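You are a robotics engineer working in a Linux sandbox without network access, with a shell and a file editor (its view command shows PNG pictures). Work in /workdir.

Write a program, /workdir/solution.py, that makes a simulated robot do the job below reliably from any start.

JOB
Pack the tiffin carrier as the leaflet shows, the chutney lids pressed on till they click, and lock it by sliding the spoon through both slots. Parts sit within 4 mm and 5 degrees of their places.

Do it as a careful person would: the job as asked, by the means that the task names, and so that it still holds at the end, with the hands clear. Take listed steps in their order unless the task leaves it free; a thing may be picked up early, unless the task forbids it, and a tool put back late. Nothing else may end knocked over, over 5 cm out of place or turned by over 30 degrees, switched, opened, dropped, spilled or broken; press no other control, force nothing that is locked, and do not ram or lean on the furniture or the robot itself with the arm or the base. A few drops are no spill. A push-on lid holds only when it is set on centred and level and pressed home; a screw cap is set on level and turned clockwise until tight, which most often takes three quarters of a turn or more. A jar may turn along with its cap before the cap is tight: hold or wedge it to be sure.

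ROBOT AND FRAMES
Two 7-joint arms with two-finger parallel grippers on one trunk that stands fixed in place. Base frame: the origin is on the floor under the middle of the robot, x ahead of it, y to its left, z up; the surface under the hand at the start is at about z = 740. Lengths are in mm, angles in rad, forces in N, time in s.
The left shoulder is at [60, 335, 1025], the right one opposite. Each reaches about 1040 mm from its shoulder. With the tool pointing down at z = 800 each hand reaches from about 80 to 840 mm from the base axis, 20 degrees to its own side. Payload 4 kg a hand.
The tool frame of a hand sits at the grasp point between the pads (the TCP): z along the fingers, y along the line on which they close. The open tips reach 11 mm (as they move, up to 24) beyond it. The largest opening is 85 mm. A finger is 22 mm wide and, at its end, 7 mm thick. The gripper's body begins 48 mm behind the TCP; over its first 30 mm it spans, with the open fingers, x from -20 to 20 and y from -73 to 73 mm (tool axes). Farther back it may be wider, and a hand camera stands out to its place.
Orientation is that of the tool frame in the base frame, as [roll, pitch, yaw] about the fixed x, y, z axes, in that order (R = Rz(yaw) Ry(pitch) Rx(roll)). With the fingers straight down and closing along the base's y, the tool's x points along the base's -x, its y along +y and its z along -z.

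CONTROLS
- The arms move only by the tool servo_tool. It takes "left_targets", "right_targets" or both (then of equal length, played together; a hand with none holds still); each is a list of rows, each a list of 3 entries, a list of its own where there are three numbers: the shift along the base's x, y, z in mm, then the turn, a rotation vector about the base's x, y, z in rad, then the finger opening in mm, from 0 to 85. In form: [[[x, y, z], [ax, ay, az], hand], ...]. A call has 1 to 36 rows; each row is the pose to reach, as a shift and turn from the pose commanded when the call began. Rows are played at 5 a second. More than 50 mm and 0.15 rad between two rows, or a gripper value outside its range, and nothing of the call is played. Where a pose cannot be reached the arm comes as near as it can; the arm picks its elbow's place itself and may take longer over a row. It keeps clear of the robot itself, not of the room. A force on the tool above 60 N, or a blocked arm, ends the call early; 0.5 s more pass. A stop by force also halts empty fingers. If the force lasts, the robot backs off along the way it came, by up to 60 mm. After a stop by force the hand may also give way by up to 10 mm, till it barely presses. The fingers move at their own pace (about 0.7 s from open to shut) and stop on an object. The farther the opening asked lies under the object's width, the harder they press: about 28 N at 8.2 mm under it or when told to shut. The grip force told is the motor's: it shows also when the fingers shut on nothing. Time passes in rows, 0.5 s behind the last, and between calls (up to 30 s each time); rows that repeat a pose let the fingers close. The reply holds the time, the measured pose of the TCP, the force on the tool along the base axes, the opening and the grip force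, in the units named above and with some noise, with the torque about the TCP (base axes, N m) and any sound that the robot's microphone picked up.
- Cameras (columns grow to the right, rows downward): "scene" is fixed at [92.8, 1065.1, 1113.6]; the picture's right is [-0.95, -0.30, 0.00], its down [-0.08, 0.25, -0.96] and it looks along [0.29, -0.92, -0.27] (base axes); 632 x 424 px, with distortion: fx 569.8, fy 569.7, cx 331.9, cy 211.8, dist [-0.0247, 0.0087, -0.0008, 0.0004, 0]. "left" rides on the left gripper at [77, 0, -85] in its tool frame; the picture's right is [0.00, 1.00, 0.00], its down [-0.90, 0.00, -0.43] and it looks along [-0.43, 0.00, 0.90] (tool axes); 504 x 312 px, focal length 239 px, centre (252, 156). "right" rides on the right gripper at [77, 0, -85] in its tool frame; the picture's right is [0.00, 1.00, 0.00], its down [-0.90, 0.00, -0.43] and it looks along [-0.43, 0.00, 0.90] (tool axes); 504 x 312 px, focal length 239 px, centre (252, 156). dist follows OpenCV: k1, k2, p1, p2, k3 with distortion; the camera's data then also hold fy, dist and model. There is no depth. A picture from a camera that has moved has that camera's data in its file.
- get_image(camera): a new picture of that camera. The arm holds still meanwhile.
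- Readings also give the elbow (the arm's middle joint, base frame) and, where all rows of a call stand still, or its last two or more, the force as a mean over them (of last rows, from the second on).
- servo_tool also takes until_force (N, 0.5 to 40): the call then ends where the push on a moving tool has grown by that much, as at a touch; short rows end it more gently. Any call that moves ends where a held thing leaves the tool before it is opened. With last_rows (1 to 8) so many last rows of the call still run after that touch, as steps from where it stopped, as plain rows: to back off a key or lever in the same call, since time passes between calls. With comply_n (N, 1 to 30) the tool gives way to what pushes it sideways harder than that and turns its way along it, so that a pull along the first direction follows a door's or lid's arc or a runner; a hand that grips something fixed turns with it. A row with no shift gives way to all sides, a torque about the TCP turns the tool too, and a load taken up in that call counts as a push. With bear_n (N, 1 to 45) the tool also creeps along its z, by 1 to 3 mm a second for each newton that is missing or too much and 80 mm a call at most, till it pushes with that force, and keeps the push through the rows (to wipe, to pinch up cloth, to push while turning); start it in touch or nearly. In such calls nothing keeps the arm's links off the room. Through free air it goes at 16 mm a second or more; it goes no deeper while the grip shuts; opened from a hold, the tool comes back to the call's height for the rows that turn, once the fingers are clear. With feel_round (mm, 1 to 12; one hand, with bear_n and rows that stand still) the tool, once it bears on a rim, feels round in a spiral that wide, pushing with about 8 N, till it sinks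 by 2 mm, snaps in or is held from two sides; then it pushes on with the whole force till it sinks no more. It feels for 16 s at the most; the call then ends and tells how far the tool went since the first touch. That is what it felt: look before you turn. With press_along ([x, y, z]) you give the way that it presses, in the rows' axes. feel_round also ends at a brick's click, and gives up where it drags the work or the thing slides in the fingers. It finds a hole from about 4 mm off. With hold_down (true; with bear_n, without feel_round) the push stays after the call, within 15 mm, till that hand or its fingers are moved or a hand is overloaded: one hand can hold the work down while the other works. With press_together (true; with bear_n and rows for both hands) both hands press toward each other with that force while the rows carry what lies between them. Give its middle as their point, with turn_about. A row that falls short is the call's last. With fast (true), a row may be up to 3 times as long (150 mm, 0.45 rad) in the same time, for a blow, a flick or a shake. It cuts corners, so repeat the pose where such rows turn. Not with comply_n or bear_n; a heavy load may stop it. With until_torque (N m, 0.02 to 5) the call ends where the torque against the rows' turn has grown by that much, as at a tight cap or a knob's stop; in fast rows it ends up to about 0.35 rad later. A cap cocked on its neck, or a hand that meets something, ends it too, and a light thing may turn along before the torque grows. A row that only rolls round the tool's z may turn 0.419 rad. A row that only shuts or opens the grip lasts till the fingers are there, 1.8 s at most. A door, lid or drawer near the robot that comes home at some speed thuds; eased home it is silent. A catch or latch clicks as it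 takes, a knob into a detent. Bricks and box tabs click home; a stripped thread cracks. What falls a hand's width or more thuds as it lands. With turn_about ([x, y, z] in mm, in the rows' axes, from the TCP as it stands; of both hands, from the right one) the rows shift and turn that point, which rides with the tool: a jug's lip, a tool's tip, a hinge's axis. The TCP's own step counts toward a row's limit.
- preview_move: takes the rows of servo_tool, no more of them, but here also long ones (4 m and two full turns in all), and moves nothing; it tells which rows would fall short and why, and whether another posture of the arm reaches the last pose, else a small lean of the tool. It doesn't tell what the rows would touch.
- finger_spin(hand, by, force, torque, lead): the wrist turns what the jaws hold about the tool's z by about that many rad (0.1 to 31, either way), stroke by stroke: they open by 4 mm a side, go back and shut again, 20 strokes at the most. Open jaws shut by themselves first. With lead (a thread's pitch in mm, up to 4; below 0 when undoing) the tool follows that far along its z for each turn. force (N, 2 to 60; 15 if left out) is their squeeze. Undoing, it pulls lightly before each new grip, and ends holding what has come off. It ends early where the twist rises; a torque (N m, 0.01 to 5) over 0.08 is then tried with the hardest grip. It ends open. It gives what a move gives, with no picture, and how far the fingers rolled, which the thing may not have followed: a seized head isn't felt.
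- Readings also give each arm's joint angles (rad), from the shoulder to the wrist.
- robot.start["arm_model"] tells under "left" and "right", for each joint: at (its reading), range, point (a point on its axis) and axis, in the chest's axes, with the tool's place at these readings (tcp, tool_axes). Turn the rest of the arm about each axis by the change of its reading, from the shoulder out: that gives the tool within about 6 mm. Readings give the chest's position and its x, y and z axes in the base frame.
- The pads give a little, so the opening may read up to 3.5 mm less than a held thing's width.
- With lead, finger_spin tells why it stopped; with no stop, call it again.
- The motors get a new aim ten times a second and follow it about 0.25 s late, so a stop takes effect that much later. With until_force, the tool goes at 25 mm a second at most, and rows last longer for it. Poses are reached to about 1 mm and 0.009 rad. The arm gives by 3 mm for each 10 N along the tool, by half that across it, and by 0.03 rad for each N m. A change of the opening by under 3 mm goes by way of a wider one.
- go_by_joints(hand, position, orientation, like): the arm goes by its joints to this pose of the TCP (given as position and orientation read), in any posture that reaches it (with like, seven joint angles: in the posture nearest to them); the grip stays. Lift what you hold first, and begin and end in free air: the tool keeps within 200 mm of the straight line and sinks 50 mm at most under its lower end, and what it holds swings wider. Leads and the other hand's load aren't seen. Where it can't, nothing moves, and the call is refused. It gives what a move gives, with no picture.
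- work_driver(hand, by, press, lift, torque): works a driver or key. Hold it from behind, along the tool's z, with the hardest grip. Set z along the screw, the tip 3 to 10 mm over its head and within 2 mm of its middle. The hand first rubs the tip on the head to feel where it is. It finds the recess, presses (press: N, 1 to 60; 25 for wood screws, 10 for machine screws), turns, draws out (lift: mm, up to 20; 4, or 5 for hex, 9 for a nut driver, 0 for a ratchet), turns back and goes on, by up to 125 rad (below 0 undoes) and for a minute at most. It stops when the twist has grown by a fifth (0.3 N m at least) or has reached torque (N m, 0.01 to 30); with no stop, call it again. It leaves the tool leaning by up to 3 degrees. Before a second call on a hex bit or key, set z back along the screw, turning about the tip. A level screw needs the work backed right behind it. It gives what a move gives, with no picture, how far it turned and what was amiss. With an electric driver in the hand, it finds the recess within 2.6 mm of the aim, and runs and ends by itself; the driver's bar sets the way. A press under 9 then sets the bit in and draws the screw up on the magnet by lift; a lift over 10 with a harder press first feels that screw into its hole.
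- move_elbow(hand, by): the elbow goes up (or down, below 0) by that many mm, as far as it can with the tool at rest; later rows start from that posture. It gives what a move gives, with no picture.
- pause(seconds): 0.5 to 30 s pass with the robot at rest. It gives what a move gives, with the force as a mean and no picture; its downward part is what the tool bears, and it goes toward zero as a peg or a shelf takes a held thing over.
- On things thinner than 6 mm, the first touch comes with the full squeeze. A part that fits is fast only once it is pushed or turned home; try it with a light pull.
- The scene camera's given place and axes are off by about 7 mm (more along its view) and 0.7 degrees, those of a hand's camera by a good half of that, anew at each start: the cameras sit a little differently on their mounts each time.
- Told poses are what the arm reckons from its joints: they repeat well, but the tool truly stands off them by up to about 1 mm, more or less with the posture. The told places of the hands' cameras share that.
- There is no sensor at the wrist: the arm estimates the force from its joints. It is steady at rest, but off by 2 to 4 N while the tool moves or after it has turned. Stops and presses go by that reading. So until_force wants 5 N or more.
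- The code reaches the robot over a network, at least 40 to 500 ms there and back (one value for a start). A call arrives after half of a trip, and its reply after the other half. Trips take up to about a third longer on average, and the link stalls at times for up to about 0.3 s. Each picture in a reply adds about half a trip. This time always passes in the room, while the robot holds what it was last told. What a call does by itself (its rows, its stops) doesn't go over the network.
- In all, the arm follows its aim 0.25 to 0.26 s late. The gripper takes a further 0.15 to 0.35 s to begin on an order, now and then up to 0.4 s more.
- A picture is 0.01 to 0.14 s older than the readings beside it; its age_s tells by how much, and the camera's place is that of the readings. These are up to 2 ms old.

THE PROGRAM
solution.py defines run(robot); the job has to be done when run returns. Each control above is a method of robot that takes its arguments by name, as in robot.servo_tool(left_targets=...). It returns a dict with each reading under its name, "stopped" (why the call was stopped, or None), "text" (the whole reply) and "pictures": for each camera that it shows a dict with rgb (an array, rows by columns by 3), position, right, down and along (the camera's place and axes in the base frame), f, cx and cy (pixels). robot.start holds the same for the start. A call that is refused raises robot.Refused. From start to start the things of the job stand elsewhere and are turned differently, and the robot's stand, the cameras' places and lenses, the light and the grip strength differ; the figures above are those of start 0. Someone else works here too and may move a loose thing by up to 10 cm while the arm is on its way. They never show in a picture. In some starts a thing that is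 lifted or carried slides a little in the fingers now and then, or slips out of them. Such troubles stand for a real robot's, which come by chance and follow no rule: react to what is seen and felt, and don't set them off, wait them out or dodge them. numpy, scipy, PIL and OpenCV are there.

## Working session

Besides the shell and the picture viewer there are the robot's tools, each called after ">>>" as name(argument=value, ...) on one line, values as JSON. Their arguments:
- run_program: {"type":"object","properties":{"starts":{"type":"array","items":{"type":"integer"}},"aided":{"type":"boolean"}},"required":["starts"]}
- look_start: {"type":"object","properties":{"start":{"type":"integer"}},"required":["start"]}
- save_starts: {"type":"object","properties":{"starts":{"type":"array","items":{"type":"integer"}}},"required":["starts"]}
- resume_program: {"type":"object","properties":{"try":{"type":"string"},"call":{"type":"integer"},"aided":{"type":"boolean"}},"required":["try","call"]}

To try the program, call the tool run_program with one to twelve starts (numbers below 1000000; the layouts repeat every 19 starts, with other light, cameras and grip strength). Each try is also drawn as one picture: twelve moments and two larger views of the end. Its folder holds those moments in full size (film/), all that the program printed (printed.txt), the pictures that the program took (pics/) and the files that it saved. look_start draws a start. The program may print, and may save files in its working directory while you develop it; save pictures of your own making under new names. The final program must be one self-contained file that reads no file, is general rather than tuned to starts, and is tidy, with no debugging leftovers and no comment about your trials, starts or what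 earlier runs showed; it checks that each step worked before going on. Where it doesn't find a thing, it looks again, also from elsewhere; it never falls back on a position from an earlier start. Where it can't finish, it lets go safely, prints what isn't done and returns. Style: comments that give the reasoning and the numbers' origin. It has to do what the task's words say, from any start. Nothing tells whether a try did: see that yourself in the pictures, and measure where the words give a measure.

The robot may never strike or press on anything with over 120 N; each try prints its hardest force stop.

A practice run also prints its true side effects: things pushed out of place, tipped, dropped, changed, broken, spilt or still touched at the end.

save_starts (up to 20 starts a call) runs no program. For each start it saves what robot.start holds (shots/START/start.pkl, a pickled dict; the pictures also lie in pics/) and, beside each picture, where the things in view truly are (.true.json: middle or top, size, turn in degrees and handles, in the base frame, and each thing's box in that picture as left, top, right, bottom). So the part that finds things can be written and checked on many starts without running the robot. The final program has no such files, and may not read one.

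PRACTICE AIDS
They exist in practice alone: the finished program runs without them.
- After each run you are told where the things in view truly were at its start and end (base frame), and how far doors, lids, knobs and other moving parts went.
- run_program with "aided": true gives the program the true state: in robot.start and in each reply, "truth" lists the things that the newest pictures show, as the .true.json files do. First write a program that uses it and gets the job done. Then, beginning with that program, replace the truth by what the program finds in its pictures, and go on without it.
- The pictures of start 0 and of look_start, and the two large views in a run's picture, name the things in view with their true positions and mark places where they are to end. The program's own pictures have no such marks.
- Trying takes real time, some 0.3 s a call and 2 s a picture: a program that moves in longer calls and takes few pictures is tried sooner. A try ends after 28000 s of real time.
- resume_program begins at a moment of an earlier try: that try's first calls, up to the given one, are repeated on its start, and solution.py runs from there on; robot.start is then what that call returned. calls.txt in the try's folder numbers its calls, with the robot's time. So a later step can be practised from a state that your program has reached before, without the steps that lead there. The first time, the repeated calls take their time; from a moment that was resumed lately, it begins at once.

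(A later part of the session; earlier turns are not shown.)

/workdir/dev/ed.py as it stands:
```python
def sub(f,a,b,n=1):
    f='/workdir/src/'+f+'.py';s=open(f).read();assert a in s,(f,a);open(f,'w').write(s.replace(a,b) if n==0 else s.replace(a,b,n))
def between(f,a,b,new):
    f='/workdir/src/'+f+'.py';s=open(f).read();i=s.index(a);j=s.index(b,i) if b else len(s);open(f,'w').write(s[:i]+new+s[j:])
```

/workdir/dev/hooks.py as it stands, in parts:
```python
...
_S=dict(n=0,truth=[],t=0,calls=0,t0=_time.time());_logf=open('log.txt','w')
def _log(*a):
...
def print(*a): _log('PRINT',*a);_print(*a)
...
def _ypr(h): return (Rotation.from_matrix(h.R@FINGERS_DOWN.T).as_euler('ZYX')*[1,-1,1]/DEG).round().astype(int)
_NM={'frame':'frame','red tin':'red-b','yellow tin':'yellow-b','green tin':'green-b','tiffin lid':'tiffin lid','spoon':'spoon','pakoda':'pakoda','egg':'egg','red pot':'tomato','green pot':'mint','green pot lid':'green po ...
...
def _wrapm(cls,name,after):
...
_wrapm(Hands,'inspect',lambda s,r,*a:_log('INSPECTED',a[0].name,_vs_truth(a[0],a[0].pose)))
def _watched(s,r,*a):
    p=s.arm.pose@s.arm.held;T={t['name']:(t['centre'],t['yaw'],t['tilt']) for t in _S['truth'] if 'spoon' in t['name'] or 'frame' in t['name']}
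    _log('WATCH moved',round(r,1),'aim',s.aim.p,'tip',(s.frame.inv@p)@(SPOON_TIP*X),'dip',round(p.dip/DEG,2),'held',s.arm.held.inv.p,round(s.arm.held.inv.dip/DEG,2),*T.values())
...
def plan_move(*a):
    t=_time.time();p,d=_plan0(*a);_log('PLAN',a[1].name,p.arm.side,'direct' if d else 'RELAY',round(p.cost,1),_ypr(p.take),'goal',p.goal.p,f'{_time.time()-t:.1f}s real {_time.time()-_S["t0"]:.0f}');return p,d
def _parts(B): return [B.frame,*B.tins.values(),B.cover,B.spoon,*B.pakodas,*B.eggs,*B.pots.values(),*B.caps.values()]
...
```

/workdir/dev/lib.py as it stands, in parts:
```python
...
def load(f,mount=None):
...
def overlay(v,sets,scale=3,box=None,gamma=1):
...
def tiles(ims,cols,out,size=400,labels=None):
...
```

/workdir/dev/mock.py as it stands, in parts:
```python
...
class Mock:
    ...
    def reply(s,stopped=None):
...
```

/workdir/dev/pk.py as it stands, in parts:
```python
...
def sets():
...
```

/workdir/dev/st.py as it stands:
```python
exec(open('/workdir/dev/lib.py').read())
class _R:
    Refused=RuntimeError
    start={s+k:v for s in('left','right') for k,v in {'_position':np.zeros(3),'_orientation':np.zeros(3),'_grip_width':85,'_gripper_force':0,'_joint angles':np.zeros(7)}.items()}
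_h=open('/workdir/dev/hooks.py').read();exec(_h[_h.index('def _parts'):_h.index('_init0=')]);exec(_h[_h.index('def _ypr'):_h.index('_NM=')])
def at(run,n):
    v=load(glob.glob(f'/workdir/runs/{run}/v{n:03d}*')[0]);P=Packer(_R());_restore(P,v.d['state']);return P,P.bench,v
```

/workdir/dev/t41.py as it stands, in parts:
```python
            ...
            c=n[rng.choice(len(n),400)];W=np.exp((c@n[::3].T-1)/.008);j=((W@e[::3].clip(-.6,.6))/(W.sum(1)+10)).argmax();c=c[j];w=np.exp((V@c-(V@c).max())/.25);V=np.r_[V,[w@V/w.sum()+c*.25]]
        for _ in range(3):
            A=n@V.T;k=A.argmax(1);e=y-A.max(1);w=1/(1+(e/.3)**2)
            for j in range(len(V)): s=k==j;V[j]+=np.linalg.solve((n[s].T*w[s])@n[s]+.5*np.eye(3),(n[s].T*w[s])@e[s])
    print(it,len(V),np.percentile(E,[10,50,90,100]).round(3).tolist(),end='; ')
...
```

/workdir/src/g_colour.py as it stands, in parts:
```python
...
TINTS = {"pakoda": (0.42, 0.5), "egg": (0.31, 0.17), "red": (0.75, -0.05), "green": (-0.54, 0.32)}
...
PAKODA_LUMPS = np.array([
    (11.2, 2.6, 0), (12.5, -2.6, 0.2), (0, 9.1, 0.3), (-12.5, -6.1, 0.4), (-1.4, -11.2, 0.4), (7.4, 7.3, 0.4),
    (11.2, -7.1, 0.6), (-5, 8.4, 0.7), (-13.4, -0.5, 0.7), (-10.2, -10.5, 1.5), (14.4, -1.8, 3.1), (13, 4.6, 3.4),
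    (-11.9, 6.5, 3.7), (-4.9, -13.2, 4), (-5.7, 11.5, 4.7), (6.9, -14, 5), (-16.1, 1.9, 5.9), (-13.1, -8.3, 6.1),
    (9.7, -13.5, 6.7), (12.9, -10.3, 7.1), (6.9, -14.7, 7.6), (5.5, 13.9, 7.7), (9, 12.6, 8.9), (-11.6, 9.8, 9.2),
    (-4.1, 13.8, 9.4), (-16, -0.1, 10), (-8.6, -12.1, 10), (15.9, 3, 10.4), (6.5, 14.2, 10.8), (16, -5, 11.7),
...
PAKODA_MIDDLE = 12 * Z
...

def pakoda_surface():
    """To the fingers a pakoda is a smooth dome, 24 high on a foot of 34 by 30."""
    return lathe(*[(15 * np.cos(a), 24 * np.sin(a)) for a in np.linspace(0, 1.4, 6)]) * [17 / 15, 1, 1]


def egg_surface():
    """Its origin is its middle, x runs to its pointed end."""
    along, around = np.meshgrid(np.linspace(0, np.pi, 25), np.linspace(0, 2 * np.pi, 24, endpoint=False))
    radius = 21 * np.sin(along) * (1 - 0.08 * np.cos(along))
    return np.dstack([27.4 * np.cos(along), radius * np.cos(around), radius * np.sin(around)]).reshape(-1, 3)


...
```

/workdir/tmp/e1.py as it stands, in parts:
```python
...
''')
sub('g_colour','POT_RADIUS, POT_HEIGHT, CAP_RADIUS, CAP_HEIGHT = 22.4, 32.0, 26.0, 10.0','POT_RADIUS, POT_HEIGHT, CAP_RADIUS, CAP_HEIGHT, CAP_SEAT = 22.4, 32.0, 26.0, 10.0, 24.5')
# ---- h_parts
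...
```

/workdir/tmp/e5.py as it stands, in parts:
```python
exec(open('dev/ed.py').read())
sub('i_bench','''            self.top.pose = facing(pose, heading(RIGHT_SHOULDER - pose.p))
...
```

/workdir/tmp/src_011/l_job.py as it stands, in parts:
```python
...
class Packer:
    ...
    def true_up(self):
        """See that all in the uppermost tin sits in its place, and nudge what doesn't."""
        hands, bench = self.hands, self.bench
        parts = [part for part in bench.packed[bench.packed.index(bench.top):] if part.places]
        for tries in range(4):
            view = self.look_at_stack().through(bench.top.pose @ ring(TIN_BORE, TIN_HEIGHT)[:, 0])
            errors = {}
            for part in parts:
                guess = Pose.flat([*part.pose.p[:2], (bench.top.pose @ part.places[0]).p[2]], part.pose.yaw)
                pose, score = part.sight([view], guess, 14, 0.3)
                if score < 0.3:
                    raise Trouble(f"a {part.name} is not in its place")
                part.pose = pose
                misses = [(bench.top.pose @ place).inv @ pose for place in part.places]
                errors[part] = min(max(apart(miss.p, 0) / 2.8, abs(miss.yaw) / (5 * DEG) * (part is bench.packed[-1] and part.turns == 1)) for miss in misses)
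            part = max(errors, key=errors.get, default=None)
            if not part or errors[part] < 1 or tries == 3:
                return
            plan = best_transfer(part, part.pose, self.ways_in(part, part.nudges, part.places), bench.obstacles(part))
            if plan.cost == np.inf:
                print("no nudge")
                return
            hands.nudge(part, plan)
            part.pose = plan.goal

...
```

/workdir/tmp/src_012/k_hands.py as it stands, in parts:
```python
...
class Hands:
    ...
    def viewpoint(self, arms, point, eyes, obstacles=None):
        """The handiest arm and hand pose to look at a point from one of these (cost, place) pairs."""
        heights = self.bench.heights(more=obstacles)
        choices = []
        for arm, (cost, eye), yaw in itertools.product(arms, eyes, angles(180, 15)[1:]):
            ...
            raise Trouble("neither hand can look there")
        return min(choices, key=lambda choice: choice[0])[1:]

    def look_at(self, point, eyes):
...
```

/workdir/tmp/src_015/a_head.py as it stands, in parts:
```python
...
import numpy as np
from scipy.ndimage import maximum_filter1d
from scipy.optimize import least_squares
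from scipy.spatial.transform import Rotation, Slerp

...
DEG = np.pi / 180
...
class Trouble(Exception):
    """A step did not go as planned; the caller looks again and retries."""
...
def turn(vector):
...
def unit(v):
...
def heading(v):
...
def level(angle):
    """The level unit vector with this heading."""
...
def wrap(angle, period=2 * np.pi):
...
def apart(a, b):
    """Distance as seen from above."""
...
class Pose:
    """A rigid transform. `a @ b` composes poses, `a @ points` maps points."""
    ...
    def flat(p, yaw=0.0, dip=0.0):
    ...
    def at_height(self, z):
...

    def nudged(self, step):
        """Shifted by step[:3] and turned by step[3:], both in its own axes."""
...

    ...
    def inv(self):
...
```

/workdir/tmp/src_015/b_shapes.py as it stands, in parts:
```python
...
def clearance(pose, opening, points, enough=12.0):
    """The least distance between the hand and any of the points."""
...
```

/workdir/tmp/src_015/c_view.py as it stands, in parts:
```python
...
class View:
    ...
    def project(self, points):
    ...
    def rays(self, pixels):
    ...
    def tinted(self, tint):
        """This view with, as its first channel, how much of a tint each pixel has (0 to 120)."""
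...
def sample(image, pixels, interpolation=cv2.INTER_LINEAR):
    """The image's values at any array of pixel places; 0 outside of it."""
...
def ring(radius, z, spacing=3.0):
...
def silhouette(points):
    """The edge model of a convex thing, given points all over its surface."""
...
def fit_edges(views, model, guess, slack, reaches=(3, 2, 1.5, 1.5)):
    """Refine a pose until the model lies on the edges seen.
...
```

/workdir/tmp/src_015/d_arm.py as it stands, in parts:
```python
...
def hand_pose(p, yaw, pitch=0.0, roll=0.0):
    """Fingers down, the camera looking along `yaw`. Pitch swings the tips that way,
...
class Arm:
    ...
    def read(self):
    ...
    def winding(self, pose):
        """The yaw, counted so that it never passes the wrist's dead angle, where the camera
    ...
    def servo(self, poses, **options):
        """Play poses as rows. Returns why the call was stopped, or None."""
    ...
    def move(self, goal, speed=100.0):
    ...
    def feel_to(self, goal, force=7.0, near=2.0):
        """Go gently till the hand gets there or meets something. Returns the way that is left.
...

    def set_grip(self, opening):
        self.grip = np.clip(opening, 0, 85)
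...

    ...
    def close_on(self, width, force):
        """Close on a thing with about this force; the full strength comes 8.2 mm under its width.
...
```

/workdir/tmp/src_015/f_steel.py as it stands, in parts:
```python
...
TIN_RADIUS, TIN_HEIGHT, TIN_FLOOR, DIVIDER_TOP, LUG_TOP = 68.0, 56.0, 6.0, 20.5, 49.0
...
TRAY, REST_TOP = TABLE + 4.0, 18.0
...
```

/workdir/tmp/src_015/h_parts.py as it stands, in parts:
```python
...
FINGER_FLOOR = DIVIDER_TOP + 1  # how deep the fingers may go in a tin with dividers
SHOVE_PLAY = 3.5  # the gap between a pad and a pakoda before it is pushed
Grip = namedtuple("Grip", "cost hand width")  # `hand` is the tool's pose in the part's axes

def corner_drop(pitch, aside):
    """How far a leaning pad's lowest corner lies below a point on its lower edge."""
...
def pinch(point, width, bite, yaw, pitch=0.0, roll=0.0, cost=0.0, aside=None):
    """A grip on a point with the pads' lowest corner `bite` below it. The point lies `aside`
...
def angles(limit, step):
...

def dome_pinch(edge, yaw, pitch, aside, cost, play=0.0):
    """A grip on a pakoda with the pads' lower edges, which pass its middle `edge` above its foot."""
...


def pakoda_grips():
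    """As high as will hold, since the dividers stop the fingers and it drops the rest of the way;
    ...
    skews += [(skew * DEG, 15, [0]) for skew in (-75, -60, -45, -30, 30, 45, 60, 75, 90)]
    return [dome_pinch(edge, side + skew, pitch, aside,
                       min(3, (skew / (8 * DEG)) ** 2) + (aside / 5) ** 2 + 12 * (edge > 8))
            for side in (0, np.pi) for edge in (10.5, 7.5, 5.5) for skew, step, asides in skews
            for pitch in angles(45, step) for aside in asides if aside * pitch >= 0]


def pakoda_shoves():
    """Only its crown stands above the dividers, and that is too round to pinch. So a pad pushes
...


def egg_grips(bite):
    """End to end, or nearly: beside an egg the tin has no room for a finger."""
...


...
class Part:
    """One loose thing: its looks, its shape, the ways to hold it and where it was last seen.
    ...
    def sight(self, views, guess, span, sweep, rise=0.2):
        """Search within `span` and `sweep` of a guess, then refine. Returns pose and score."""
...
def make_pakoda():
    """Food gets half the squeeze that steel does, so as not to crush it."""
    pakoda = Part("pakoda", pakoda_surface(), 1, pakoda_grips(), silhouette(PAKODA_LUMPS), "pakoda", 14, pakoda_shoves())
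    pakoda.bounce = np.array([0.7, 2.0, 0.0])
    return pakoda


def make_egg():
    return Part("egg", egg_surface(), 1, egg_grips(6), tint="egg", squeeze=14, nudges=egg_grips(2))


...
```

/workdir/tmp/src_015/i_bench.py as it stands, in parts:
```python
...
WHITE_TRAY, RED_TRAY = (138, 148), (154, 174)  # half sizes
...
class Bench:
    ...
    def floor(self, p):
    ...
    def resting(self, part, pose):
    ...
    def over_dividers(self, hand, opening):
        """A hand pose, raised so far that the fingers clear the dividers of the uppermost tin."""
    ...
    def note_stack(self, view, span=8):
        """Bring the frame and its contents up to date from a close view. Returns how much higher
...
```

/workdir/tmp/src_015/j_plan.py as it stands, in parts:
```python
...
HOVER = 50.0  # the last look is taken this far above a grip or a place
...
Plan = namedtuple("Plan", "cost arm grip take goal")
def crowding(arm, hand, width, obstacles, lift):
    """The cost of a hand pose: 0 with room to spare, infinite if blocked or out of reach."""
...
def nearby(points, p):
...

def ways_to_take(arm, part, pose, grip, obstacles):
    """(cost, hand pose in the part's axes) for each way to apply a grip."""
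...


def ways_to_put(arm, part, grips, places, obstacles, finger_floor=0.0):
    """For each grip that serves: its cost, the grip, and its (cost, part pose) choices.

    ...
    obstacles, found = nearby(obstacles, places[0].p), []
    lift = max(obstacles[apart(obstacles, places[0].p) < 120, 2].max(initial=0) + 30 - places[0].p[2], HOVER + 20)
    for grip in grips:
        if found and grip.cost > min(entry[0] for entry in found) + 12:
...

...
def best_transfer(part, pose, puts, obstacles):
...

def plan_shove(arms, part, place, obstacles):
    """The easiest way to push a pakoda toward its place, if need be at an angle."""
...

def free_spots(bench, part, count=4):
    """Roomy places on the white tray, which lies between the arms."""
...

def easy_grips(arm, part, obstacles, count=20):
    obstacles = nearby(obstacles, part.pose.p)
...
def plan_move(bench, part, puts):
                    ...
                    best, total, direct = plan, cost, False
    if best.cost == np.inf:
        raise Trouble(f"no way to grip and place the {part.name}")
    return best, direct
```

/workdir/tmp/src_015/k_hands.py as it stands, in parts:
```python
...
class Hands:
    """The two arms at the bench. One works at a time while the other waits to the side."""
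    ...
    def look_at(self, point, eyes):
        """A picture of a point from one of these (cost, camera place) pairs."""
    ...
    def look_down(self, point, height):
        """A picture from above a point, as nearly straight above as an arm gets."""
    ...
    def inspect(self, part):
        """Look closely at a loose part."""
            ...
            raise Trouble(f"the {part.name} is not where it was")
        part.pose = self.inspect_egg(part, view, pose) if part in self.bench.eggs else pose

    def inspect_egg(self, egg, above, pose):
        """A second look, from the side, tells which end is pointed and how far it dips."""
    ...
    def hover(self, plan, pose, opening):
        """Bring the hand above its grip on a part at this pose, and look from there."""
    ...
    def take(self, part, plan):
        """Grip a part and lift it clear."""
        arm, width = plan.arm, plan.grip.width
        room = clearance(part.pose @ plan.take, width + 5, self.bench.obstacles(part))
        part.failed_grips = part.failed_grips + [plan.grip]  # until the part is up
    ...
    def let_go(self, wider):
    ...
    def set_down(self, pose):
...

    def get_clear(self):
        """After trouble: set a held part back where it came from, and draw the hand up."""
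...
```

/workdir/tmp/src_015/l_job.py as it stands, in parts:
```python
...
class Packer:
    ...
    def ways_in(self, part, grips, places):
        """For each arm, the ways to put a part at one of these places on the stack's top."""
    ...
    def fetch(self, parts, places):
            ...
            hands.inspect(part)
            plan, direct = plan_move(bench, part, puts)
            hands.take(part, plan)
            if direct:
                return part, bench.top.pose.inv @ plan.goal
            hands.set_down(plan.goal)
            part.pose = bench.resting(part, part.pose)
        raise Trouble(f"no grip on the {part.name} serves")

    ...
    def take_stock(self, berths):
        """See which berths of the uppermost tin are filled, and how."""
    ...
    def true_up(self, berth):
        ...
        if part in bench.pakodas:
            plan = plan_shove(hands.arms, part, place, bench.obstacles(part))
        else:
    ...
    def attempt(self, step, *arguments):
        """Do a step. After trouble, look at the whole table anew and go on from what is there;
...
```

View /workdir/tmp/a.png

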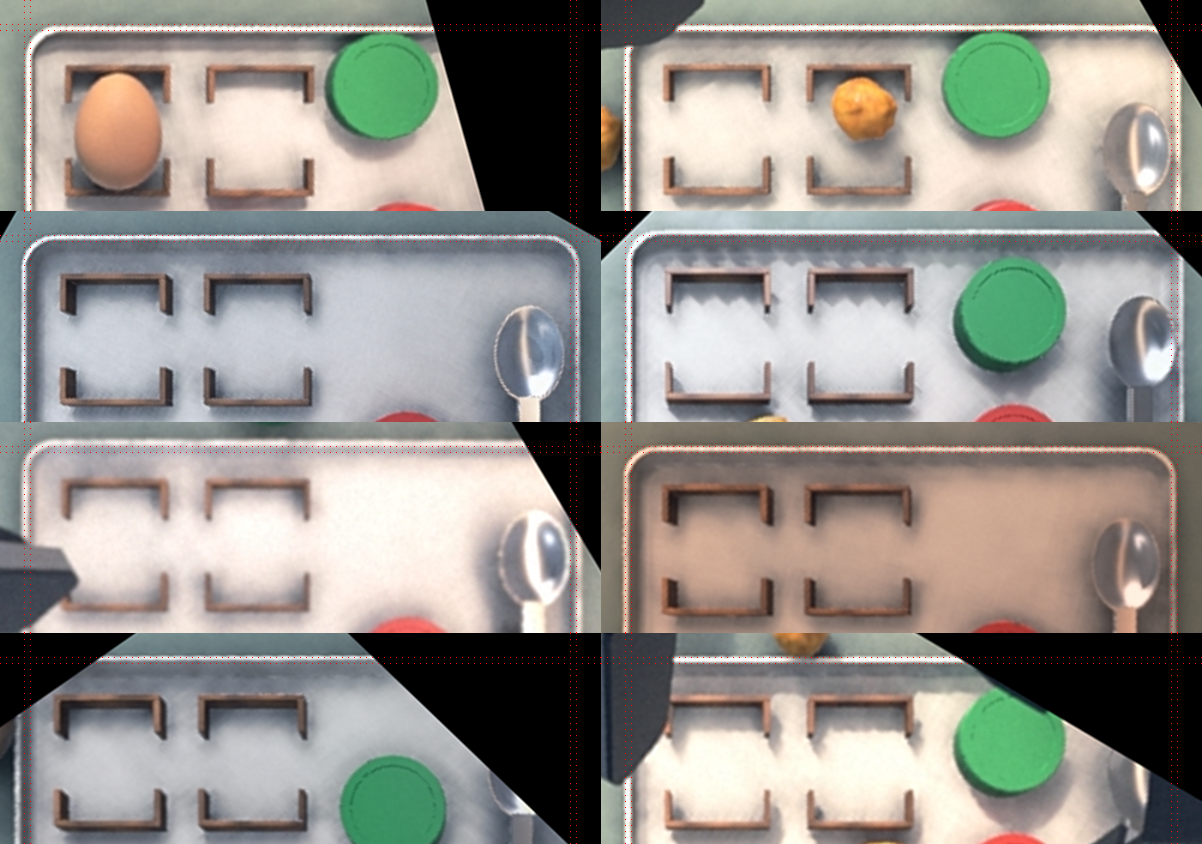

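```bash
cd /workdir && cat > /tmp/e2.py <<'E'
exec(open('dev/ed.py').read())
sub('a_head','from scipy.ndimage import maximum_filter1d','from scipy.ndimage import gaussian_filter, gaussian_filter1d, maximum_filter1d')
sub('a_head','from scipy.spatial.transform','from scipy.spatial import ConvexHull\nfrom scipy.spatial.transform')
between('g_colour','def pakoda_surface','def egg_surface','''def pakoda_surface(steps):
    """Points on the hull's faces, so many steps to an edge."""
    shares = np.array([(a, b, steps - a - b) for a in range(steps + 1) for b in range(steps + 1 - a)]) / steps
    return np.unique((shares @ PAKODA_LUMPS[ConvexHull(PAKODA_LUMPS).simplices]).reshape(-1, 3).round(3), axis=0)


def pakoda_outline(view, middle):
    """The planes through the camera that touch a pakoda, one every 5 degrees: their normals
    and their distances from its supposed middle."""
    ray, radii = middle - view.camera.p, np.arange(6, 25, 0.2)
    outward = np.array([level(angle)[:2] for angle in angles(180, 5)[1:]]) @ np.linalg.svd(ray[None])[2][1:]
    pixels = view.project(middle + outward[:, None] * radii[:, None])
    tint = sample(view.tinted(TINTS["pakoda"]).rgb[..., 0], pixels, cv2.INTER_CUBIC)
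    shade = np.sqrt(sample(view.rgb, pixels, cv2.INTER_CUBIC).clip(0) + 8)
    # Its edge is where the tint fades and the contrast peaks, in step with the neighbouring rays.
    fading = np.maximum(-gaussian_filter1d(tint, 4, axis=1, order=1), 0)
    edge = fading * np.linalg.norm(gaussian_filter1d(shade, 1.5, axis=1, order=1), axis=2)
    edge /= edge.max(1, keepdims=True) + 1e-9
    edge = np.prod([gaussian_filter(edge, blur, mode=("wrap", "nearest")) for blur in ((0.7, 1), (3, 8))], axis=0)
    reach = (outward * radii[edge.argmax(1), None] @ outward.T).max(0)
    normals = unit(outward - ray * reach[:, None] / (ray @ ray))
    return normals, -normals @ ray


def best_fits(outlines, turns, count=1, ignored=2):
    """Those of the turns that best bring the hull onto the outlines, and the least mean gap.
    The gaps' lowest harmonics are ignored: 0 stands for its distance, 1 for its place, 2 for shade."""
    gaps = np.fft.rfft([[reach - (normals @ R @ PAKODA_LUMPS.T).max(1) for normals, reach in outlines] for R in turns])
    gaps[..., :ignored] = 0
    misfits = abs(np.fft.irfft(gaps)).mean((1, 2))
    return np.array(turns)[np.argsort(misfits)[:count]], misfits.min()


def pakoda_turn(views, middle):
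    """How a pakoda is turned. It counts as upright unless some other way fits clearly better."""
    outlines = [pakoda_outline(view, middle) for view in views]
    uprights = [turn(Z * yaw) for yaw in angles(180, 0.5)]
    upright_misfit = best_fits(outlines, uprights)[1]
    if upright_misfit > 0.22:
        random = np.random.default_rng(0)
        turns = Rotation.from_quat(random.normal(size=(12000, 4))).as_matrix()
        for count, spread in ((30, 0.07), (10, 0.03), (4, 0.01)):
            best, misfit = best_fits(outlines, turns, count)
            turns = (turn(random.normal(0, spread, (100, 3))) @ best[:, None]).reshape(-1, 3, 3)
        if misfit < upright_misfit / 1.4 and best[0][2, 2] < np.cos(30 * DEG):
            return best[0]
    return best_fits(outlines, best_fits(outlines, uprights, 40)[0], ignored=3)[0][0]


''')
between('h_parts','def dome_pinch','def pakoda_grips','''def lump_pinch(skin, edge, yaw, pitch, roll, aside, cost):
    """A grip on a pakoda with the pads' lower edges, which pass its middle `edge` above its foot."""
    hand = hand_pose(edge * Z, yaw, pitch, roll)
    x, y, z = (hand.inv @ skin).T
    y = y[(abs(x + aside) < 11) & (z < 0)]
    return pinch(hand @ ((y.min() + y.max()) / 2 * Y), round(np.ptp(y)), corner_drop(pitch, aside),
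                 yaw, pitch, roll, cost, aside)


''')
between('h_parts','    return [dome_pinch(edge, side + skew','            for side in (0, np.pi) for edge','''    skin = pakoda_surface(8)
    return [lump_pinch(skin, edge, side + skew, pitch, 0, aside,
                       min(3, (skew / (8 * DEG)) ** 2) + (aside / 5) ** 2 + 12 * (edge > 8))
''')
between('h_parts','def pakoda_shoves','def egg_grips','''def drags(point):
    """The ways to set the shut fingers on a point, to drag the part by friction."""
    return [pinch(point, 0, corner_drop(pitch, 0), yaw, pitch, aside=0)
            for yaw in angles(180, 30)[1:] for pitch in angles(16, 4)]


''')
between('h_parts','    pakoda = Part("pakoda"','    pakoda.bounce','''    pakoda = Part("pakoda", pakoda_surface(2), 1, pakoda_grips(), silhouette(PAKODA_LUMPS), "pakoda", 13,
                  drags(PAKODA_LUMPS[-1]))
''')
sub('h_parts','def make_egg():','''def make_toppled(pakoda, axes, swing):
    """A stand-in for a toppled pakoda, in level axes at its middle whose x points to its top.
    Its grips are for tipping that x up by `swing`."""
    surface = axes.inv @ pakoda.pose @ pakoda.surface
    grips = [pinch(0 * Z, np.ptp(surface @ level(np.pi / 2 + skew)), min(-surface[:, 2].min() - 1.5, 12), yaw + skew,
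                   pitch, 0, (skew / (10 * DEG)) ** 2 + ((pitch + side * swing) / (18 * DEG)) ** 2, 0)
             for yaw, side in ((0, 1), (np.pi, -1)) for skew in angles(75, 15) for pitch in angles(55, 10)]
    lump = Part("pakoda", surface, 1, grips, tint="pakoda", squeeze=pakoda.squeeze)
    lump.pose = axes
    return lump


def make_egg():''')
between('j_plan','def plan_shove','def free_spots','')
sub('j_plan','def easy_grips','''def plan_righting(bench, arms, pakoda):
    """A transfer that tips a toppled pakoda toward upright as far as the hand can lean, a quarter
    turn at most, and takes it to a free spot. Returns the stand-in to take, and the plan."""
    up, obstacles, choices = pakoda.pose.R[:, 2], bench.obstacles(pakoda), []
    axes = Pose.flat(pakoda.pose @ PAKODA_MIDDLE, heading(up))
    for short, spot in itertools.product((0, 0.3, 1), free_spots(bench, pakoda, 2)):
        swing = min(np.arccos(up[2]), np.pi / 2) * (1 - short)
        lump = make_toppled(pakoda, axes, swing)
        height = -(Pose.flat(0 * Z, 0, -swing) @ lump.surface)[:, 2].min()
        places = [Pose.flat(spot + height * Z, yaw, -swing) for yaw in angles(180, 30)[1:]]
        puts = {arm: ways_to_put(arm, lump, easy_grips(arm, lump, obstacles), places, obstacles, TRAY + 2)
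                for arm in arms}
        plan = best_transfer(lump, axes, puts, obstacles)
        choices.append((plan.cost + 60 * short, lump, plan))
    cost, lump, plan = min(choices, key=lambda choice: choice[0])
    if cost == np.inf:
        raise Trouble("no way to grip the toppled pakoda")
    return lump, plan


def easy_grips''')
sub('k_hands','''        part.pose = self.inspect_egg(part, view, pose) if part in self.bench.eggs else pose
''','''        if part in self.bench.eggs:
            pose = self.inspect_egg(part, view, pose)
        elif part in self.bench.pakodas:
            pose = self.inspect_pakoda(part, view, pose)
        part.pose = pose

    def inspect_pakoda(self, pakoda, above, pose):
        """Its outline tells how it is turned. If it seems toppled, a look from the side makes sure."""
        middle = pose @ PAKODA_MIDDLE
        R = pakoda_turn([above], middle)
        if is_toppled(Pose(R=R)):
            eyes = [(way / 30, middle + way * (level(angle) + Z)) for angle in angles(180, 45) for way in (130, 170)]
            R = pakoda_turn([above, self.look_at(middle, eyes)], middle)
        lumps = (PAKODA_LUMPS - PAKODA_MIDDLE) @ R.T
        middle[2] = self.bench.floor(middle) - lumps[:, 2].min()
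        found = fit_edges([above.tinted(pakoda.tint)], silhouette(lumps), Pose(middle), [3, 3, 0.01, 1e-4, 1e-4, 1e-4])
        return Pose(found.p - R @ PAKODA_MIDDLE, R)

    def right(self, pakoda):
        lump, plan = plan_righting(self.bench, self.arms, pakoda)
        pakoda.pose = None
        self.take(lump, plan)
        self.set_down(plan.goal)
        pakoda.pose = self.bench.resting(pakoda, lump.pose)
''')
sub('k_hands','    def right(self, pakoda):','    def stand_up(self, pakoda):')
sub('g_colour','def egg_surface','''def is_toppled(pose):
    return pose.R[2, 2] < np.cos(30 * DEG)


def egg_surface''')
sub('g_colour','best[0][2, 2] < np.cos(30 * DEG)','is_toppled(Pose(R=best[0]))')
sub('l_job','''        for _ in range(3):
            hands.inspect(part)
''','''        for _ in range(6):
            hands.inspect(part)
            if is_toppled(part.pose):
                hands.stand_up(part)
                continue
''')
E
python /tmp/e2.py; cat > dev/t49.py <<'E'
exec(open('dev/pk.py').read());exec(open('dev/st.py').read())
P=Packer(_R());pk=P.bench.pakodas[0];O=[];t0=time.time();W=[]
for f in sorted(glob.glob('runs/01[45]_start*/log.txt')):
    last=None
    for l in open(f):
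        w=l.split()
        if len(w)>3 and w[2]=='look': last=w[3]
        if 'sight pakoda' in l and ('look_at' in last or 'hover' in last) and 'nudge' not in last and 'err' in l:
            v=load(f[:-7]+last+'.pkl');p=np.array(l.split('[')[1].split(']')[0].split(),float)
            t=min([t for t in v.d['truth'] if 'pak' in t['name']],key=lambda t:apart(p,t['centre']))
            if apart(p,t['centre'])>8 or p[2]>748: continue
            pose,s=pk.sight([v],Pose.flat(p,t['yaw']*DEG),6,np.pi*('look_at' in last));m=pose@PAKODA_MIDDLE
            R=pakoda_turn([v],m);eu=best_fits([pakoda_outline(v,m)],[turn(Z*y) for y in angles(180,1)])[1]
            O.append(['hover' in last,t['tilt'],np.degrees(np.arccos(min(1,R[2,2]))),wrap(heading(R[:,0])/DEG-t['yaw'],360),wrap(pose.yaw/DEG-t['yaw'],360),eu,s]);W.append((f,last))
O=np.array(O);print(len(O),time.time()-t0);pickle.dump((O,W),open('tmp/t49.pkl','wb'))
for h in(0,1):
    U=O[(O[:,0]==h)&(O[:,1]<5)];print(h,len(U),'false toppled',(U[:,2]>5).sum(),'searched',(U[:,5]>.22).sum());U=U[U[:,2]<5]
    for c in(3,4): print(np.percentile(U[:,c],[0,2,10,25,50,75,90,98,100]))
print(O[O[:,1]>5])
E
python dev/t49.py
```

```text
381 63.57967686653137
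0 136 false toppled 5 searched 31
[ -4.    -3.    -1.5   -0.75   0.     1.25   2.5    3.5  131.5 ]
[-4.58 -2.75 -1.17 -0.25  0.88  2.05  2.68  4.06  5.86]
1 239 false toppled 15 searched 53
[-5.5  -3.   -1.85 -0.5   0.5   1.5   2.5   3.5   5.5 ]
[-6.32 -3.83 -2.81 -1.8   0.18  1.2   2.16  3.48  4.81]
[[   0.    108.     98.8   177.69   19.03    0.8     0.54]
 [   1.    108.    107.43   -2.08   -4.85    0.45    0.58]
 [   0.    108.    109.29   -0.54 -164.86    0.69    0.63]
 [   1.    108.     97.98   -1.89    2.43    0.77    0.48]
 [   0.    150.    147.22   -0.61 -140.32    0.53    0.68]
 [   1.    150.    138.75    0.36    6.24    0.49    0.6 ]]
```

```bash
cd /workdir && cat > /tmp/e3.py <<'E'
exec(open('dev/ed.py').read())
between('g_colour','def best_fits','def is_toppled','''def best_fits(outlines, turns, count=1):
    """Those of the turns that best bring the hull onto the outlines, and the least mean gap."""
    gaps = np.fft.rfft([[reach - (normals @ R @ PAKODA_LUMPS.T).max(1) for normals, reach in outlines] for R in turns])
    gaps[..., :2] = 0  # these harmonics stand for its distance and its place
    misfits = abs(np.fft.irfft(gaps)).mean((1, 2))
    return turns[np.argsort(misfits)[:count]], misfits.min()


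def toppling(views, middle):
    """How a pakoda is turned if it has toppled; None if upright fits nearly as well."""
    outlines = [pakoda_outline(view, middle) for view in views]
    upright_misfit = best_fits(outlines, turn(angles(180, 1)[:, None] * Z))[1]
    if upright_misfit < 0.22:  # no more than the outline's own scatter
        return None
    random = np.random.default_rng(0)
    turns = Rotation.from_quat(random.normal(size=(12000, 4))).as_matrix()
    for count, spread in ((30, 0.07), (10, 0.03)):
        nearly = best_fits(outlines, turns, count)[0]
        turns = (turn(random.normal(0, spread, (100, 3))) @ nearly[:, None]).reshape(-1, 3, 3)
    (best,), misfit = best_fits(outlines, turns)
    return best if misfit < upright_misfit / 1.4 and is_toppled(Pose(R=best)) else None


''')
between('k_hands','    def inspect_pakoda','        lumps = (PAKODA','''    def inspect_pakoda(self, pakoda, above, pose):
        """Its outline tells whether it has toppled. If it seems so, a look from the side makes sure."""
        middle = pose @ PAKODA_MIDDLE
        if toppling([above], middle) is None:
            return pose
        eyes = [(way / 30, middle + way * (level(angle) + Z)) for angle in angles(180, 45) for way in (130, 170)]
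        R = toppling([above, self.look_at(middle, eyes)], middle)
        if R is None:
            return pose
''')
E
python /tmp/e3.py; cat > dev/t50.py <<'E'
exec(open('dev/pk.py').read());exec(open('dev/st.py').read())
O,W=pickle.load(open('tmp/t49.pkl','rb'));_b=best_fits;M=[]
def best_fits(*a):
    r=_b(*a);M.append(r[1]);return r
def go(V,m):
    M.clear();R=toppling(V,m);return [-1 if R is None else np.degrees(np.arccos(R[2,2])),M[0],M[-1],M[0]/M[-1]]
def truth_at(f,n,v):
    L=open(f).read().split(n)[1].split('sight pakoda')[1];p=np.array(L.split('[')[1].split(']')[0].split(),float);return p+12*Z
ims=[]
for k,(o,(f,n)) in enumerate(zip(O,W)):
    if o[2]>5 and not o[0]:
        v=load(f[:-7]+n+'.pkl');m=truth_at(f,n,v);u=load(f[:-7]+W[k+1][1]+'.pkl');print(f[5:-8],n[:4],o[1],np.array(go([v],m)+go([v,u],m)));ims.append(overlay(v,[m+ring(22,0,30)[:,0]],5,'a'))
tiles(ims,8,'tmp/a.png',170)
A=[]
for r,t,names in sets():
    if t[4]>5 and len(names)>1:
        V=[load(n) for n in names[:2]];m=np.r_[t[:2]+np.random.normal(0,1,2),756];A.append([t[4]]+go(V[:1],m)+go(V,m))
A=np.array(A);print(len(A));print(np.percentile(A[:,[2,3,4,6,7,8]],[0,5,50,95,100],axis=0));print(A[(abs(A[:,0]-A[:,5])>10)|(A[:,1]<0)])
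E
python dev/t50.py
```

```text
014_start16 v077 108.0 [107.27   0.78   0.27   2.89  99.61   0.63   0.26   2.46]
014_start16 v079 108.0 [107.66   0.66   0.13   5.   107.05   0.71   0.14   5.06]
014_start17 v056 150.0 [147.89   0.56   0.14   3.9  147.59   0.56   0.15   3.73]
014_start8 v065 0.0 [135.1    0.29   0.2    1.43  -1.     0.26   0.22   1.21]
014_start8 v075 0.0 [126.75   0.32   0.2    1.6   -1.     0.27   0.22   1.21]
014_start8 v095 0.0 [123.58   0.33   0.2    1.65  -1.     0.28   0.24   1.19]
014_start8 v105 0.0 [122.77   0.35   0.22   1.6   -1.     0.3    0.23   1.3 ]
015_start60 v065 0.0 [104.96   0.28   0.15   1.88  -1.     0.28   0.24   1.14]
65
[[0.23 0.09 1.4  0.35 0.11 1.48]
 [0.25 0.1  1.55 0.38 0.12 2.12]
 [0.37 0.14 2.73 0.57 0.16 3.49]
 [0.71 0.21 5.03 0.74 0.25 4.62]
 [0.75 0.38 6.2  1.17 0.53 6.03]]
[]
```

View /workdir/tmp/a.png

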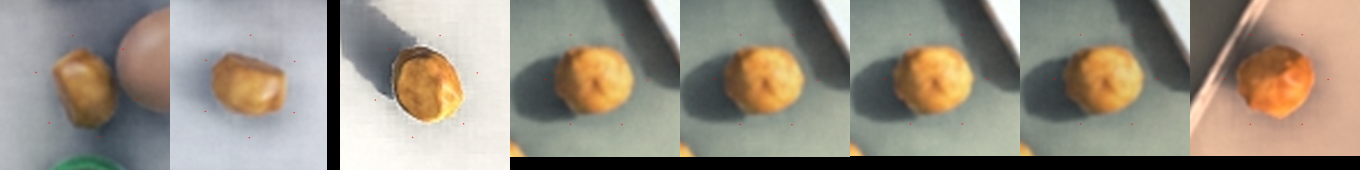

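```bash
cd /workdir && cat > /tmp/e4.py <<'E'
exec(open('dev/ed.py').read())
sub('g_colour','def toppling(views, middle):\n    """How a pakoda is turned if it has toppled; None if upright fits nearly as well."""','def toppling(views, middle, margin):\n    """How a pakoda is turned if it has toppled; None unless that fits better than upright by this factor."""')
sub('g_colour','upright_misfit / 1.4','upright_misfit / margin')
sub('k_hands','toppling([above], middle)','toppling([above], middle, 1.3)')
sub('k_hands','eyes)], middle)','eyes)], middle, 1.45)')
between('h_parts','def drags','def egg_grips','')
sub('h_parts','''"pakoda", 13,
                  drags(PAKODA_LUMPS[-1]))''','"pakoda", 13)')
sub('h_parts',"SHOVE_PLAY = 3.5  # the gap between a pad and a pakoda before it is pushed\n",'')
sub('j_plan','def free_spots','''def plan_drag(arms, part, shift, obstacles):
    """The easiest way to set the shut fingers on top of a part and draw it along by friction."""
    points, obstacles, plans = part.pose @ part.surface, nearby(obstacles, part.pose.p), []
    top = points[points[:, 2] > points[:, 2].max() - 0.5].mean(0)
    for arm, yaw, pitch in itertools.product(arms, angles(180, 20)[1:], angles(16, 4)):
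        grip = pinch(top, 0, corner_drop(pitch, 0), yaw, pitch, cost=20 * abs(pitch), aside=0)
        cost = sum(crowding(arm, grip.hand + way, 0, obstacles, lift_at(top, obstacles)) for way in (0, shift))
        cost += grip.cost + 0.3 * abs(arm.winding(grip.hand) - arm.winding(arm.pose)) + apart(arm.pose.p, top) / 200
        plans.append(Plan(cost, arm, grip, part.pose.inv @ grip.hand, part.pose + shift))
    return min(plans, key=lambda plan: plan.cost)


def way_out(part, obstacles):
    """The short straight shift that gives a hemmed-in part the most room."""
    def worth(shift):
        gaps = [apart(obstacles, part.pose.p + share * shift).min() - part.radius for share in np.linspace(0, 1, 9)]
        return gaps[-1] - apart(shift, 0) / 5 - 10 * max(0, min(gaps[0], 2) - min(gaps))

    return max((way * level(angle) for way in (8, 14, 20, 28) for angle in angles(180, 15)), key=worth)


def room_to_take(bench, part, plan):
    if plan.cost == np.inf:
        return 0.0
    return clearance(part.pose @ plan.take, plan.grip.width + 5, bench.obstacles(part))


def free_spots''')
sub('j_plan','    lift = max(obstacles[apart(obstacles, places[0].p) < 120, 2].max(initial=0) + 30 - places[0].p[2], HOVER + 20)\n','    lift = lift_at(places[0].p, obstacles)\n')
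sub('j_plan','def ways_to_take','''def lift_at(p, obstacles):
    """How far the hand has to rise from a point to get away."""
    return max(obstacles[apart(obstacles, p) < 120, 2].max(initial=0) + 30 - p[2], HOVER + 20)


def ways_to_take''')
sub('j_plan','''    if best.cost == np.inf:
        raise Trouble(f"no way to grip and place the {part.name}")
    return best, direct''','    return best, direct')
sub('j_plan','''    cost, lump, plan = min(choices, key=lambda choice: choice[0])
    if cost == np.inf:
        raise Trouble("no way to grip the toppled pakoda")
    return lump, plan
''','''    return min(choices, key=lambda choice: choice[0])[1:]
''')
sub('k_hands','''        pakoda.pose = None
        self.take(lump''','''        if plan.cost == np.inf:
            self.drag_clear(pakoda)
            return
        pakoda.pose = None
        self.take(lump''')
sub('k_hands','room = clearance(part.pose @ plan.take, width + 5, self.bench.obstacles(part))','room = room_to_take(self.bench, part, plan)')
between('k_hands','    def nudge','    def get_clear','''    def drag(self, start, end):
        arm = self.arm
        if arm.feel_to(start + 3 * Z) < 3.5 and arm.touch_down(3.0, 9):
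            arm.move(arm.pose + (end.p - start.p) * [1, 1, 0], 15)
        arm.move(arm.pose + HOVER * Z, 50)

    def drag_clear(self, part):
        obstacles = self.bench.obstacles(part)
        plan = plan_drag(self.arms, part, way_out(part, obstacles), obstacles)
        if plan.cost == np.inf:
            raise Trouble(f"the {part.name} is out of reach")
        self.hover(plan, part.pose, 0)
        self.drag(part.pose @ plan.take, plan.goal @ plan.take)
        part.pose = self.bench.resting(part, plan.goal)

    def nudge(self, part, plan):
        """Slide a part in the uppermost tin to where the plan has it, pinched or dragged."""
        arm, bench, width = plan.arm, self.bench, plan.grip.width
        place = bench.top.pose.inv @ plan.goal.at_height(part.pose.p[2])
        bench.note_stack(self.hover(plan, part.pose, width and width + 7), 4)
        start, end = (bench.over_dividers(pose @ plan.take, width) for pose in (part.pose, bench.top.pose @ place))
        if not width:
            self.drag(start, end)
        elif arm.feel_to(start) < 3.5:
            arm.close_on(width, part.squeeze)
            arm.feel_to(end)
            self.let_go(8)
        else:
            arm.move(arm.pose + HOVER * Z, 50)

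''')
sub('d_arm','    def set_grip','''    def touch_down(self, force, way):
        """Sink step by step till something bears this force; at rest the reading is steady enough
        for that. Returns whether it came within this way."""
        def push_after(step):
            self.servo([self.pose + -step * Z] * 3)
            return self.reply[self.side + "_wrist_force"][2]

        free = push_after(0.3)
        return any(push_after(0.7) > free + force for _ in range(round(way / 0.7)))

    def set_grip''')
sub('l_job','''            plan, direct = plan_move(bench, part, puts)
''','''            plan, direct = plan_move(bench, part, puts)
            if part in (*bench.pakodas, *bench.caps.values()) and room_to_take(bench, part, plan) < 3 / (1 + tries):
                hands.drag_clear(part)
                continue
            if plan.cost == np.inf:
                break
''')
sub('l_job','        for _ in range(6):\n            hands.inspect','        for tries in range(6):\n            hands.inspect')
sub('l_job','plan = plan_shove(hands.arms, part, place, bench.obstacles(part))','plan = plan_drag(hands.arms, part, (place.p - part.pose.p) * [1, 1, 0], bench.obstacles(part))')
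E
python /tmp/e4.py
python - <<'E'
s=open('/workdir/dev/hooks.py').read()
s=s.replace("round(p.cost,1),_ypr(p.take),'goal',p.goal.p,f'","round(p.cost,1),p.take and _ypr(p.take),'goal',p.goal and p.goal.p,p.take and p.take.p,'room',round(room_to_take(a[0],a[1],p),1),f'")
s=s.replace("def _watched(","_wrapm(Hands,'stand_up',lambda s,r,*a:_log('STOOD'))\n_wrapm(Hands,'drag',lambda s,r,*a:_log('DRAGGED',a[1].p-a[0].p,_ypr(a[0])))\n_right0=plan_righting\ndef plan_righting(*a):\n    t=_time.time();l,p=_right0(*a);_log('RIGHT tilt',round(np.arccos(a[2].pose.R[2,2])/DEG),p.arm.side,round(p.cost,1),p.take and (_ypr(l.pose@p.take),_ypr(p.goal@p.take),p.goal.p,round(p.goal.dip/DEG)),round(_time.time()-t));return l,p\ndef _watched(")
open('/workdir/dev/hooks.py','w').write(s)
E
grep -h "TEXT" runs/015_start57/log.txt | sed -n '1p;3p' | cut -c1-1300; cat dev/layouts.py | cut -c1-200
```

```text
2s c1 TEXT ['stopped', 'text', 'time_s', 'left_position', 'left_orientation', 'left_wrist_force', 'left_moment', 'left_grip_width', 'left_gripper_force', 'left_joint angles', 'left_elbow', 'right_position', 'right_orientation', 'right_wrist_force', 'right_moment', 'right_grip_width', 'right_gripper_force', 'right_joint angles', 'right_elbow', "left joints allow a turn about the tool's z of", 'chest position', 'chest axes', 'truth', 'pictures'] time_s: 1.7 | left_position: [411.4, 207.3, 1130.0] | left_wrist_force: [-1.7, 0.2, 1.2] | left_moment: [0.15, -0.15, -0.2] | left_grip_width: 85.1 | left_gripper_force: 0.0 | right_position: [444.9, -116.5, 1059.7] | right_wrist_force: [0.8, 0.6, 0.6] | right_moment: [0.02, 0.09, -0.05] | right_grip_width: 85.1 | right_gripper_force: 0.0 | left joints allow a turn about the tool's z of: [0.349, -5.76]
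1726s c794 TEXT  time_s: 1725.8 | left_position: [380.2, 520.4, 1129.9] | left_wrist_force: [-0.4, 2.2, 4.5] | left_mean force: [-0.24, 2.04, 4.1] | left_moment: [-0.17, 0.36, 0.44] | left_grip_width: 85.1 | left_gripper_force: 0.1 | right_position: [413.6, 127.0, 901.6] | right_wrist_force: [1.1, -1.0, 2.4] | right_mean force: [0.88, -1.24, 3.69] | right_moment: [0.2, 0.04, -0.02] | right_grip_width: 52.5 | right_gripper_force: 22.8 | right joints allow a turn about the tool's z of: [2.793, -4.363]
_LAY=np.array([[383.0, 121.0, 9.0], [488.0, 157.0, -94.0], [459.0, 270.0, -90.0], [513.0, 226.0, -101.0], [420.0, 116.0, -91.0], [573.0, 219.0, -94.0], [558.0, 176.0, -95.0], [463.0, 228.0, -90.0], [5
def _layout(B): return int(apart(_LAY,B.frame.pose.p).argmin())
```

```bash
cd /workdir && python - <<'E'
exec(open('dev/ed.py').read())
sub('d_arm','''[self.pose + -step * Z] * 3)
            return self.reply[self.side + "_wrist_force"][2]''','''[self.pose + -step * Z] * 5)
            return self.reply[self.side + "_mean force"][2]''')
E
cat > dev/x7.py <<'E'
def _tr(name,p):
    t=min([t for t in _S['truth'] if _NM[name] in t['name']],key=lambda t:apart(p,t['centre']));return np.array([*t['centre'],t['yaw'],t['tilt']])
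_X=dict(force=3,rng=np.random.default_rng(0))
def _touch(self,force,way):
    F=[];z=[]
    for k in range(14):
        self.servo([self.pose+-(.7 if k else .3)*Z]*5);F.append(self.reply[self.side+'_mean force'][2]);z.append(self.pose.p[2])
        if F[-1]>F[0]+_X['force']: break
    _log('TOUCH',_X['force'],np.array(F),np.array(z)-z[0]);return k<13
Arm.touch_down=_touch
def _topple(P):
    H,B=P.hands,P.bench;rng=_X['rng']=np.random.default_rng(int(B.frame.pose.p[0]*1000)%9973)
    if _X.get('done'): return
    _X['done']=1
    for cap in B.caps.values():
        _X['force']=rng.choice([2,4,7]);H.inspect(cap);a=_tr(cap.name,cap.pose.p);H.drag_clear(cap);g=cap.pose.p.copy();H.look_down(g,230);b=_tr(cap.name,g);_log('CAPDRAG',_X['force'],b-a);cap.pose.p[:2]=b[:2]
    _X['force']=3
    for part in sorted(B.pakodas,key=lambda p:-apart(B.obstacles(p),p.pose.p).min())[:2]:
      for rep in range(rng.integers(1,3)):
        H.inspect(part);O=B.obstacles(part);best=[];swing=rng.uniform(70,88)*DEG
        for az,spot in itertools.product([heading(-part.pose.R[:,2])] if is_toppled(part.pose) else rng.uniform(0,7,2),free_spots(B,part,2)):
            ax=Pose.flat(part.pose@PAKODA_MIDDLE,az);lump=make_toppled(part,ax,swing);pl=[Pose.flat(spot+17*Z,y,-swing) for y in angles(180,30)[1:]]
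            best.append((best_transfer(lump,ax,{a:ways_to_put(a,lump,easy_grips(a,lump,O),pl,O,TRAY+2) for a in H.arms},O),lump))
        plan,lump=min(best,key=lambda b:b[0].cost)
        if plan.cost<np.inf: part.pose=None;H.take(lump,plan);H.set_down(plan.goal);part.pose=B.resting(part,lump.pose);_log('TOPPLED')
def _trials(P,berths):
    H,B,rng=P.hands,P.bench,_X['rng'];skin=pakoda_surface(8);crown=FINGER_FLOOR-TIN_FLOOR
    G=sorted([lump_pinch(skin,crown+corner_drop(p,a),s+k,p,0,a,(k/.3)**2) for s in(0,np.pi) for k in angles(20,10) for p in angles(22.5,7.5) for a in [np.clip(22*p,-8,8)]],key=lambda g:g.cost)
    P.take_stock(berths)
    while _S['t']<2150:
        b=berths[rng.integers(6)];part=b.part;place=min((B.top.pose@q for q in b.places),key=lambda q:abs(wrap(q.yaw-part.pose.yaw)))
        goal=place+2.5*level(rng.uniform(0,7));sh=(goal.p-part.pose.p)*[1,1,0];kind=rng.choice(['A2','A5','B'])
        if apart(sh,0)<2: continue
        t0=_tr('pakoda',part.pose.p);e0=B.top.pose.inv@part.pose;Q=B.top.pose.inv@place
        if kind=='B':
            part.squeeze=6;plan=best_transfer(part,part.pose,P.ways_in(part,G,[B.top.pose.inv@goal]),B.obstacles(part))
        else: _X['force']=int(kind[1]);plan=plan_drag(H.arms,part,sh,B.obstacles(part))
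        if plan.cost==np.inf: _log('NOPLAN',kind,berths.index(b));continue
        dy=wrap(plan.goal.yaw-part.pose.yaw)/DEG;H.nudge(part,plan);P.take_stock(berths);t1=_tr('pakoda',part.pose.p);e1=B.top.pose.inv@part.pose
        _log('TRIAL',kind,berths.index(b),_ypr(plan.take),round(plan.cost),'want',(sh@place.R)[:2],round(dy),'true',((t1-t0)[:3]@place.R)[:2],round(wrap(t1[3]-t0[3],360)),t1[4],'seen',((e1.p-e0.p)@Q.R)[:2])
_steps0=Packer.steps
def _steps(self):
    self.attempt(lambda:0);S=_steps0(self);return [S[0],('topple',_topple,self),S[1],('trials',_trials,self,S[1][2])]
Packer.steps=_steps
Packer.true_up=lambda s,b:False
_clear0=Hands.get_clear
def _clear(self):
    if _S['t']>2400: raise RuntimeError('time')
    _clear0(self)
Hands.get_clear=_clear
E
cat > dev/t51.py <<'E'
exec(open('dev/st.py').read())
for run,n,name in(('015_start52',98,'green pot lid'),('015_start53',46,'pakoda'),('014_start17',136,'green pot lid')):
    P,B,v=at(run,n);T=B.trays[WHITE_TRAY];part=min([p for p in B.loose if p.name==name and p.pose],key=lambda p:apart(T.inv@p.pose.p,[0,-100,0]));O=B.obstacles(part)
    for a in P.hands.arms: a.pose=a.home
    t=time.time();s=way_out(part,O);plan=plan_drag(P.hands.arms,part,s,O);print(s@T.R,plan.cost,_ypr(plan.take),time.time()-t)
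P,B,v=at('015_start57',30);rng=np.random.default_rng(0);V,Rs=pickle.load(open('tmp/hull0_48.pkl','rb'));Rs=[R for R in Rs if R[2,2]<.9]
for p in B.pakodas:
  if p in B.loose:
    R=Rs[rng.integers(len(Rs))];m=p.pose@PAKODA_MIDDLE;m[2]=B.floor(m)-(V@R.T)[:,2].min();p.pose=Pose(m-R@PAKODA_MIDDLE,R);t=time.time();l,q=plan_righting(B,P.hands.arms,p)
    print(round(np.arccos(R[2,2])/DEG),q.arm.side,round(q.cost,1),q.take and (_ypr(l.pose@q.take),_ypr(q.goal@q.take),q.goal.p,round(q.goal.dip/DEG)),round(time.time()-t))
E
python dev/t51.py
```

```text
[ 5.41 19.25 -0.01] 2.4812441835780943 [180   0   0] 2.37026047706604
[-0.04 14.   -0.  ] 1.6720704493021155 [114   0   0] 1.219944953918457
[14.14 14.14 -0.  ] 1.7681561605047302 [180   0   0] 1.6089184284210205
158 right 39.6 (array([-125,   -5,    0]), array([-152,  -54,   49]), array([ 331.29, -132.94,  768.45]), -63) 4
67 left 7.3 (array([-167,  -35,    0]), array([180,  32,   0]), array([341.04, -82.89, 757.68]), -67) 5
60 left inf None 3
53 left 4.8 (array([-111,  -35,    0]), array([-120,   18,    0]), array([341.04, -82.89, 756.  ]), -53) 6
149 left 16.9 (array([112,  45,   0]), array([105, -43, -21]), array([341.04, -82.89, 760.76]), -90) 4
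```

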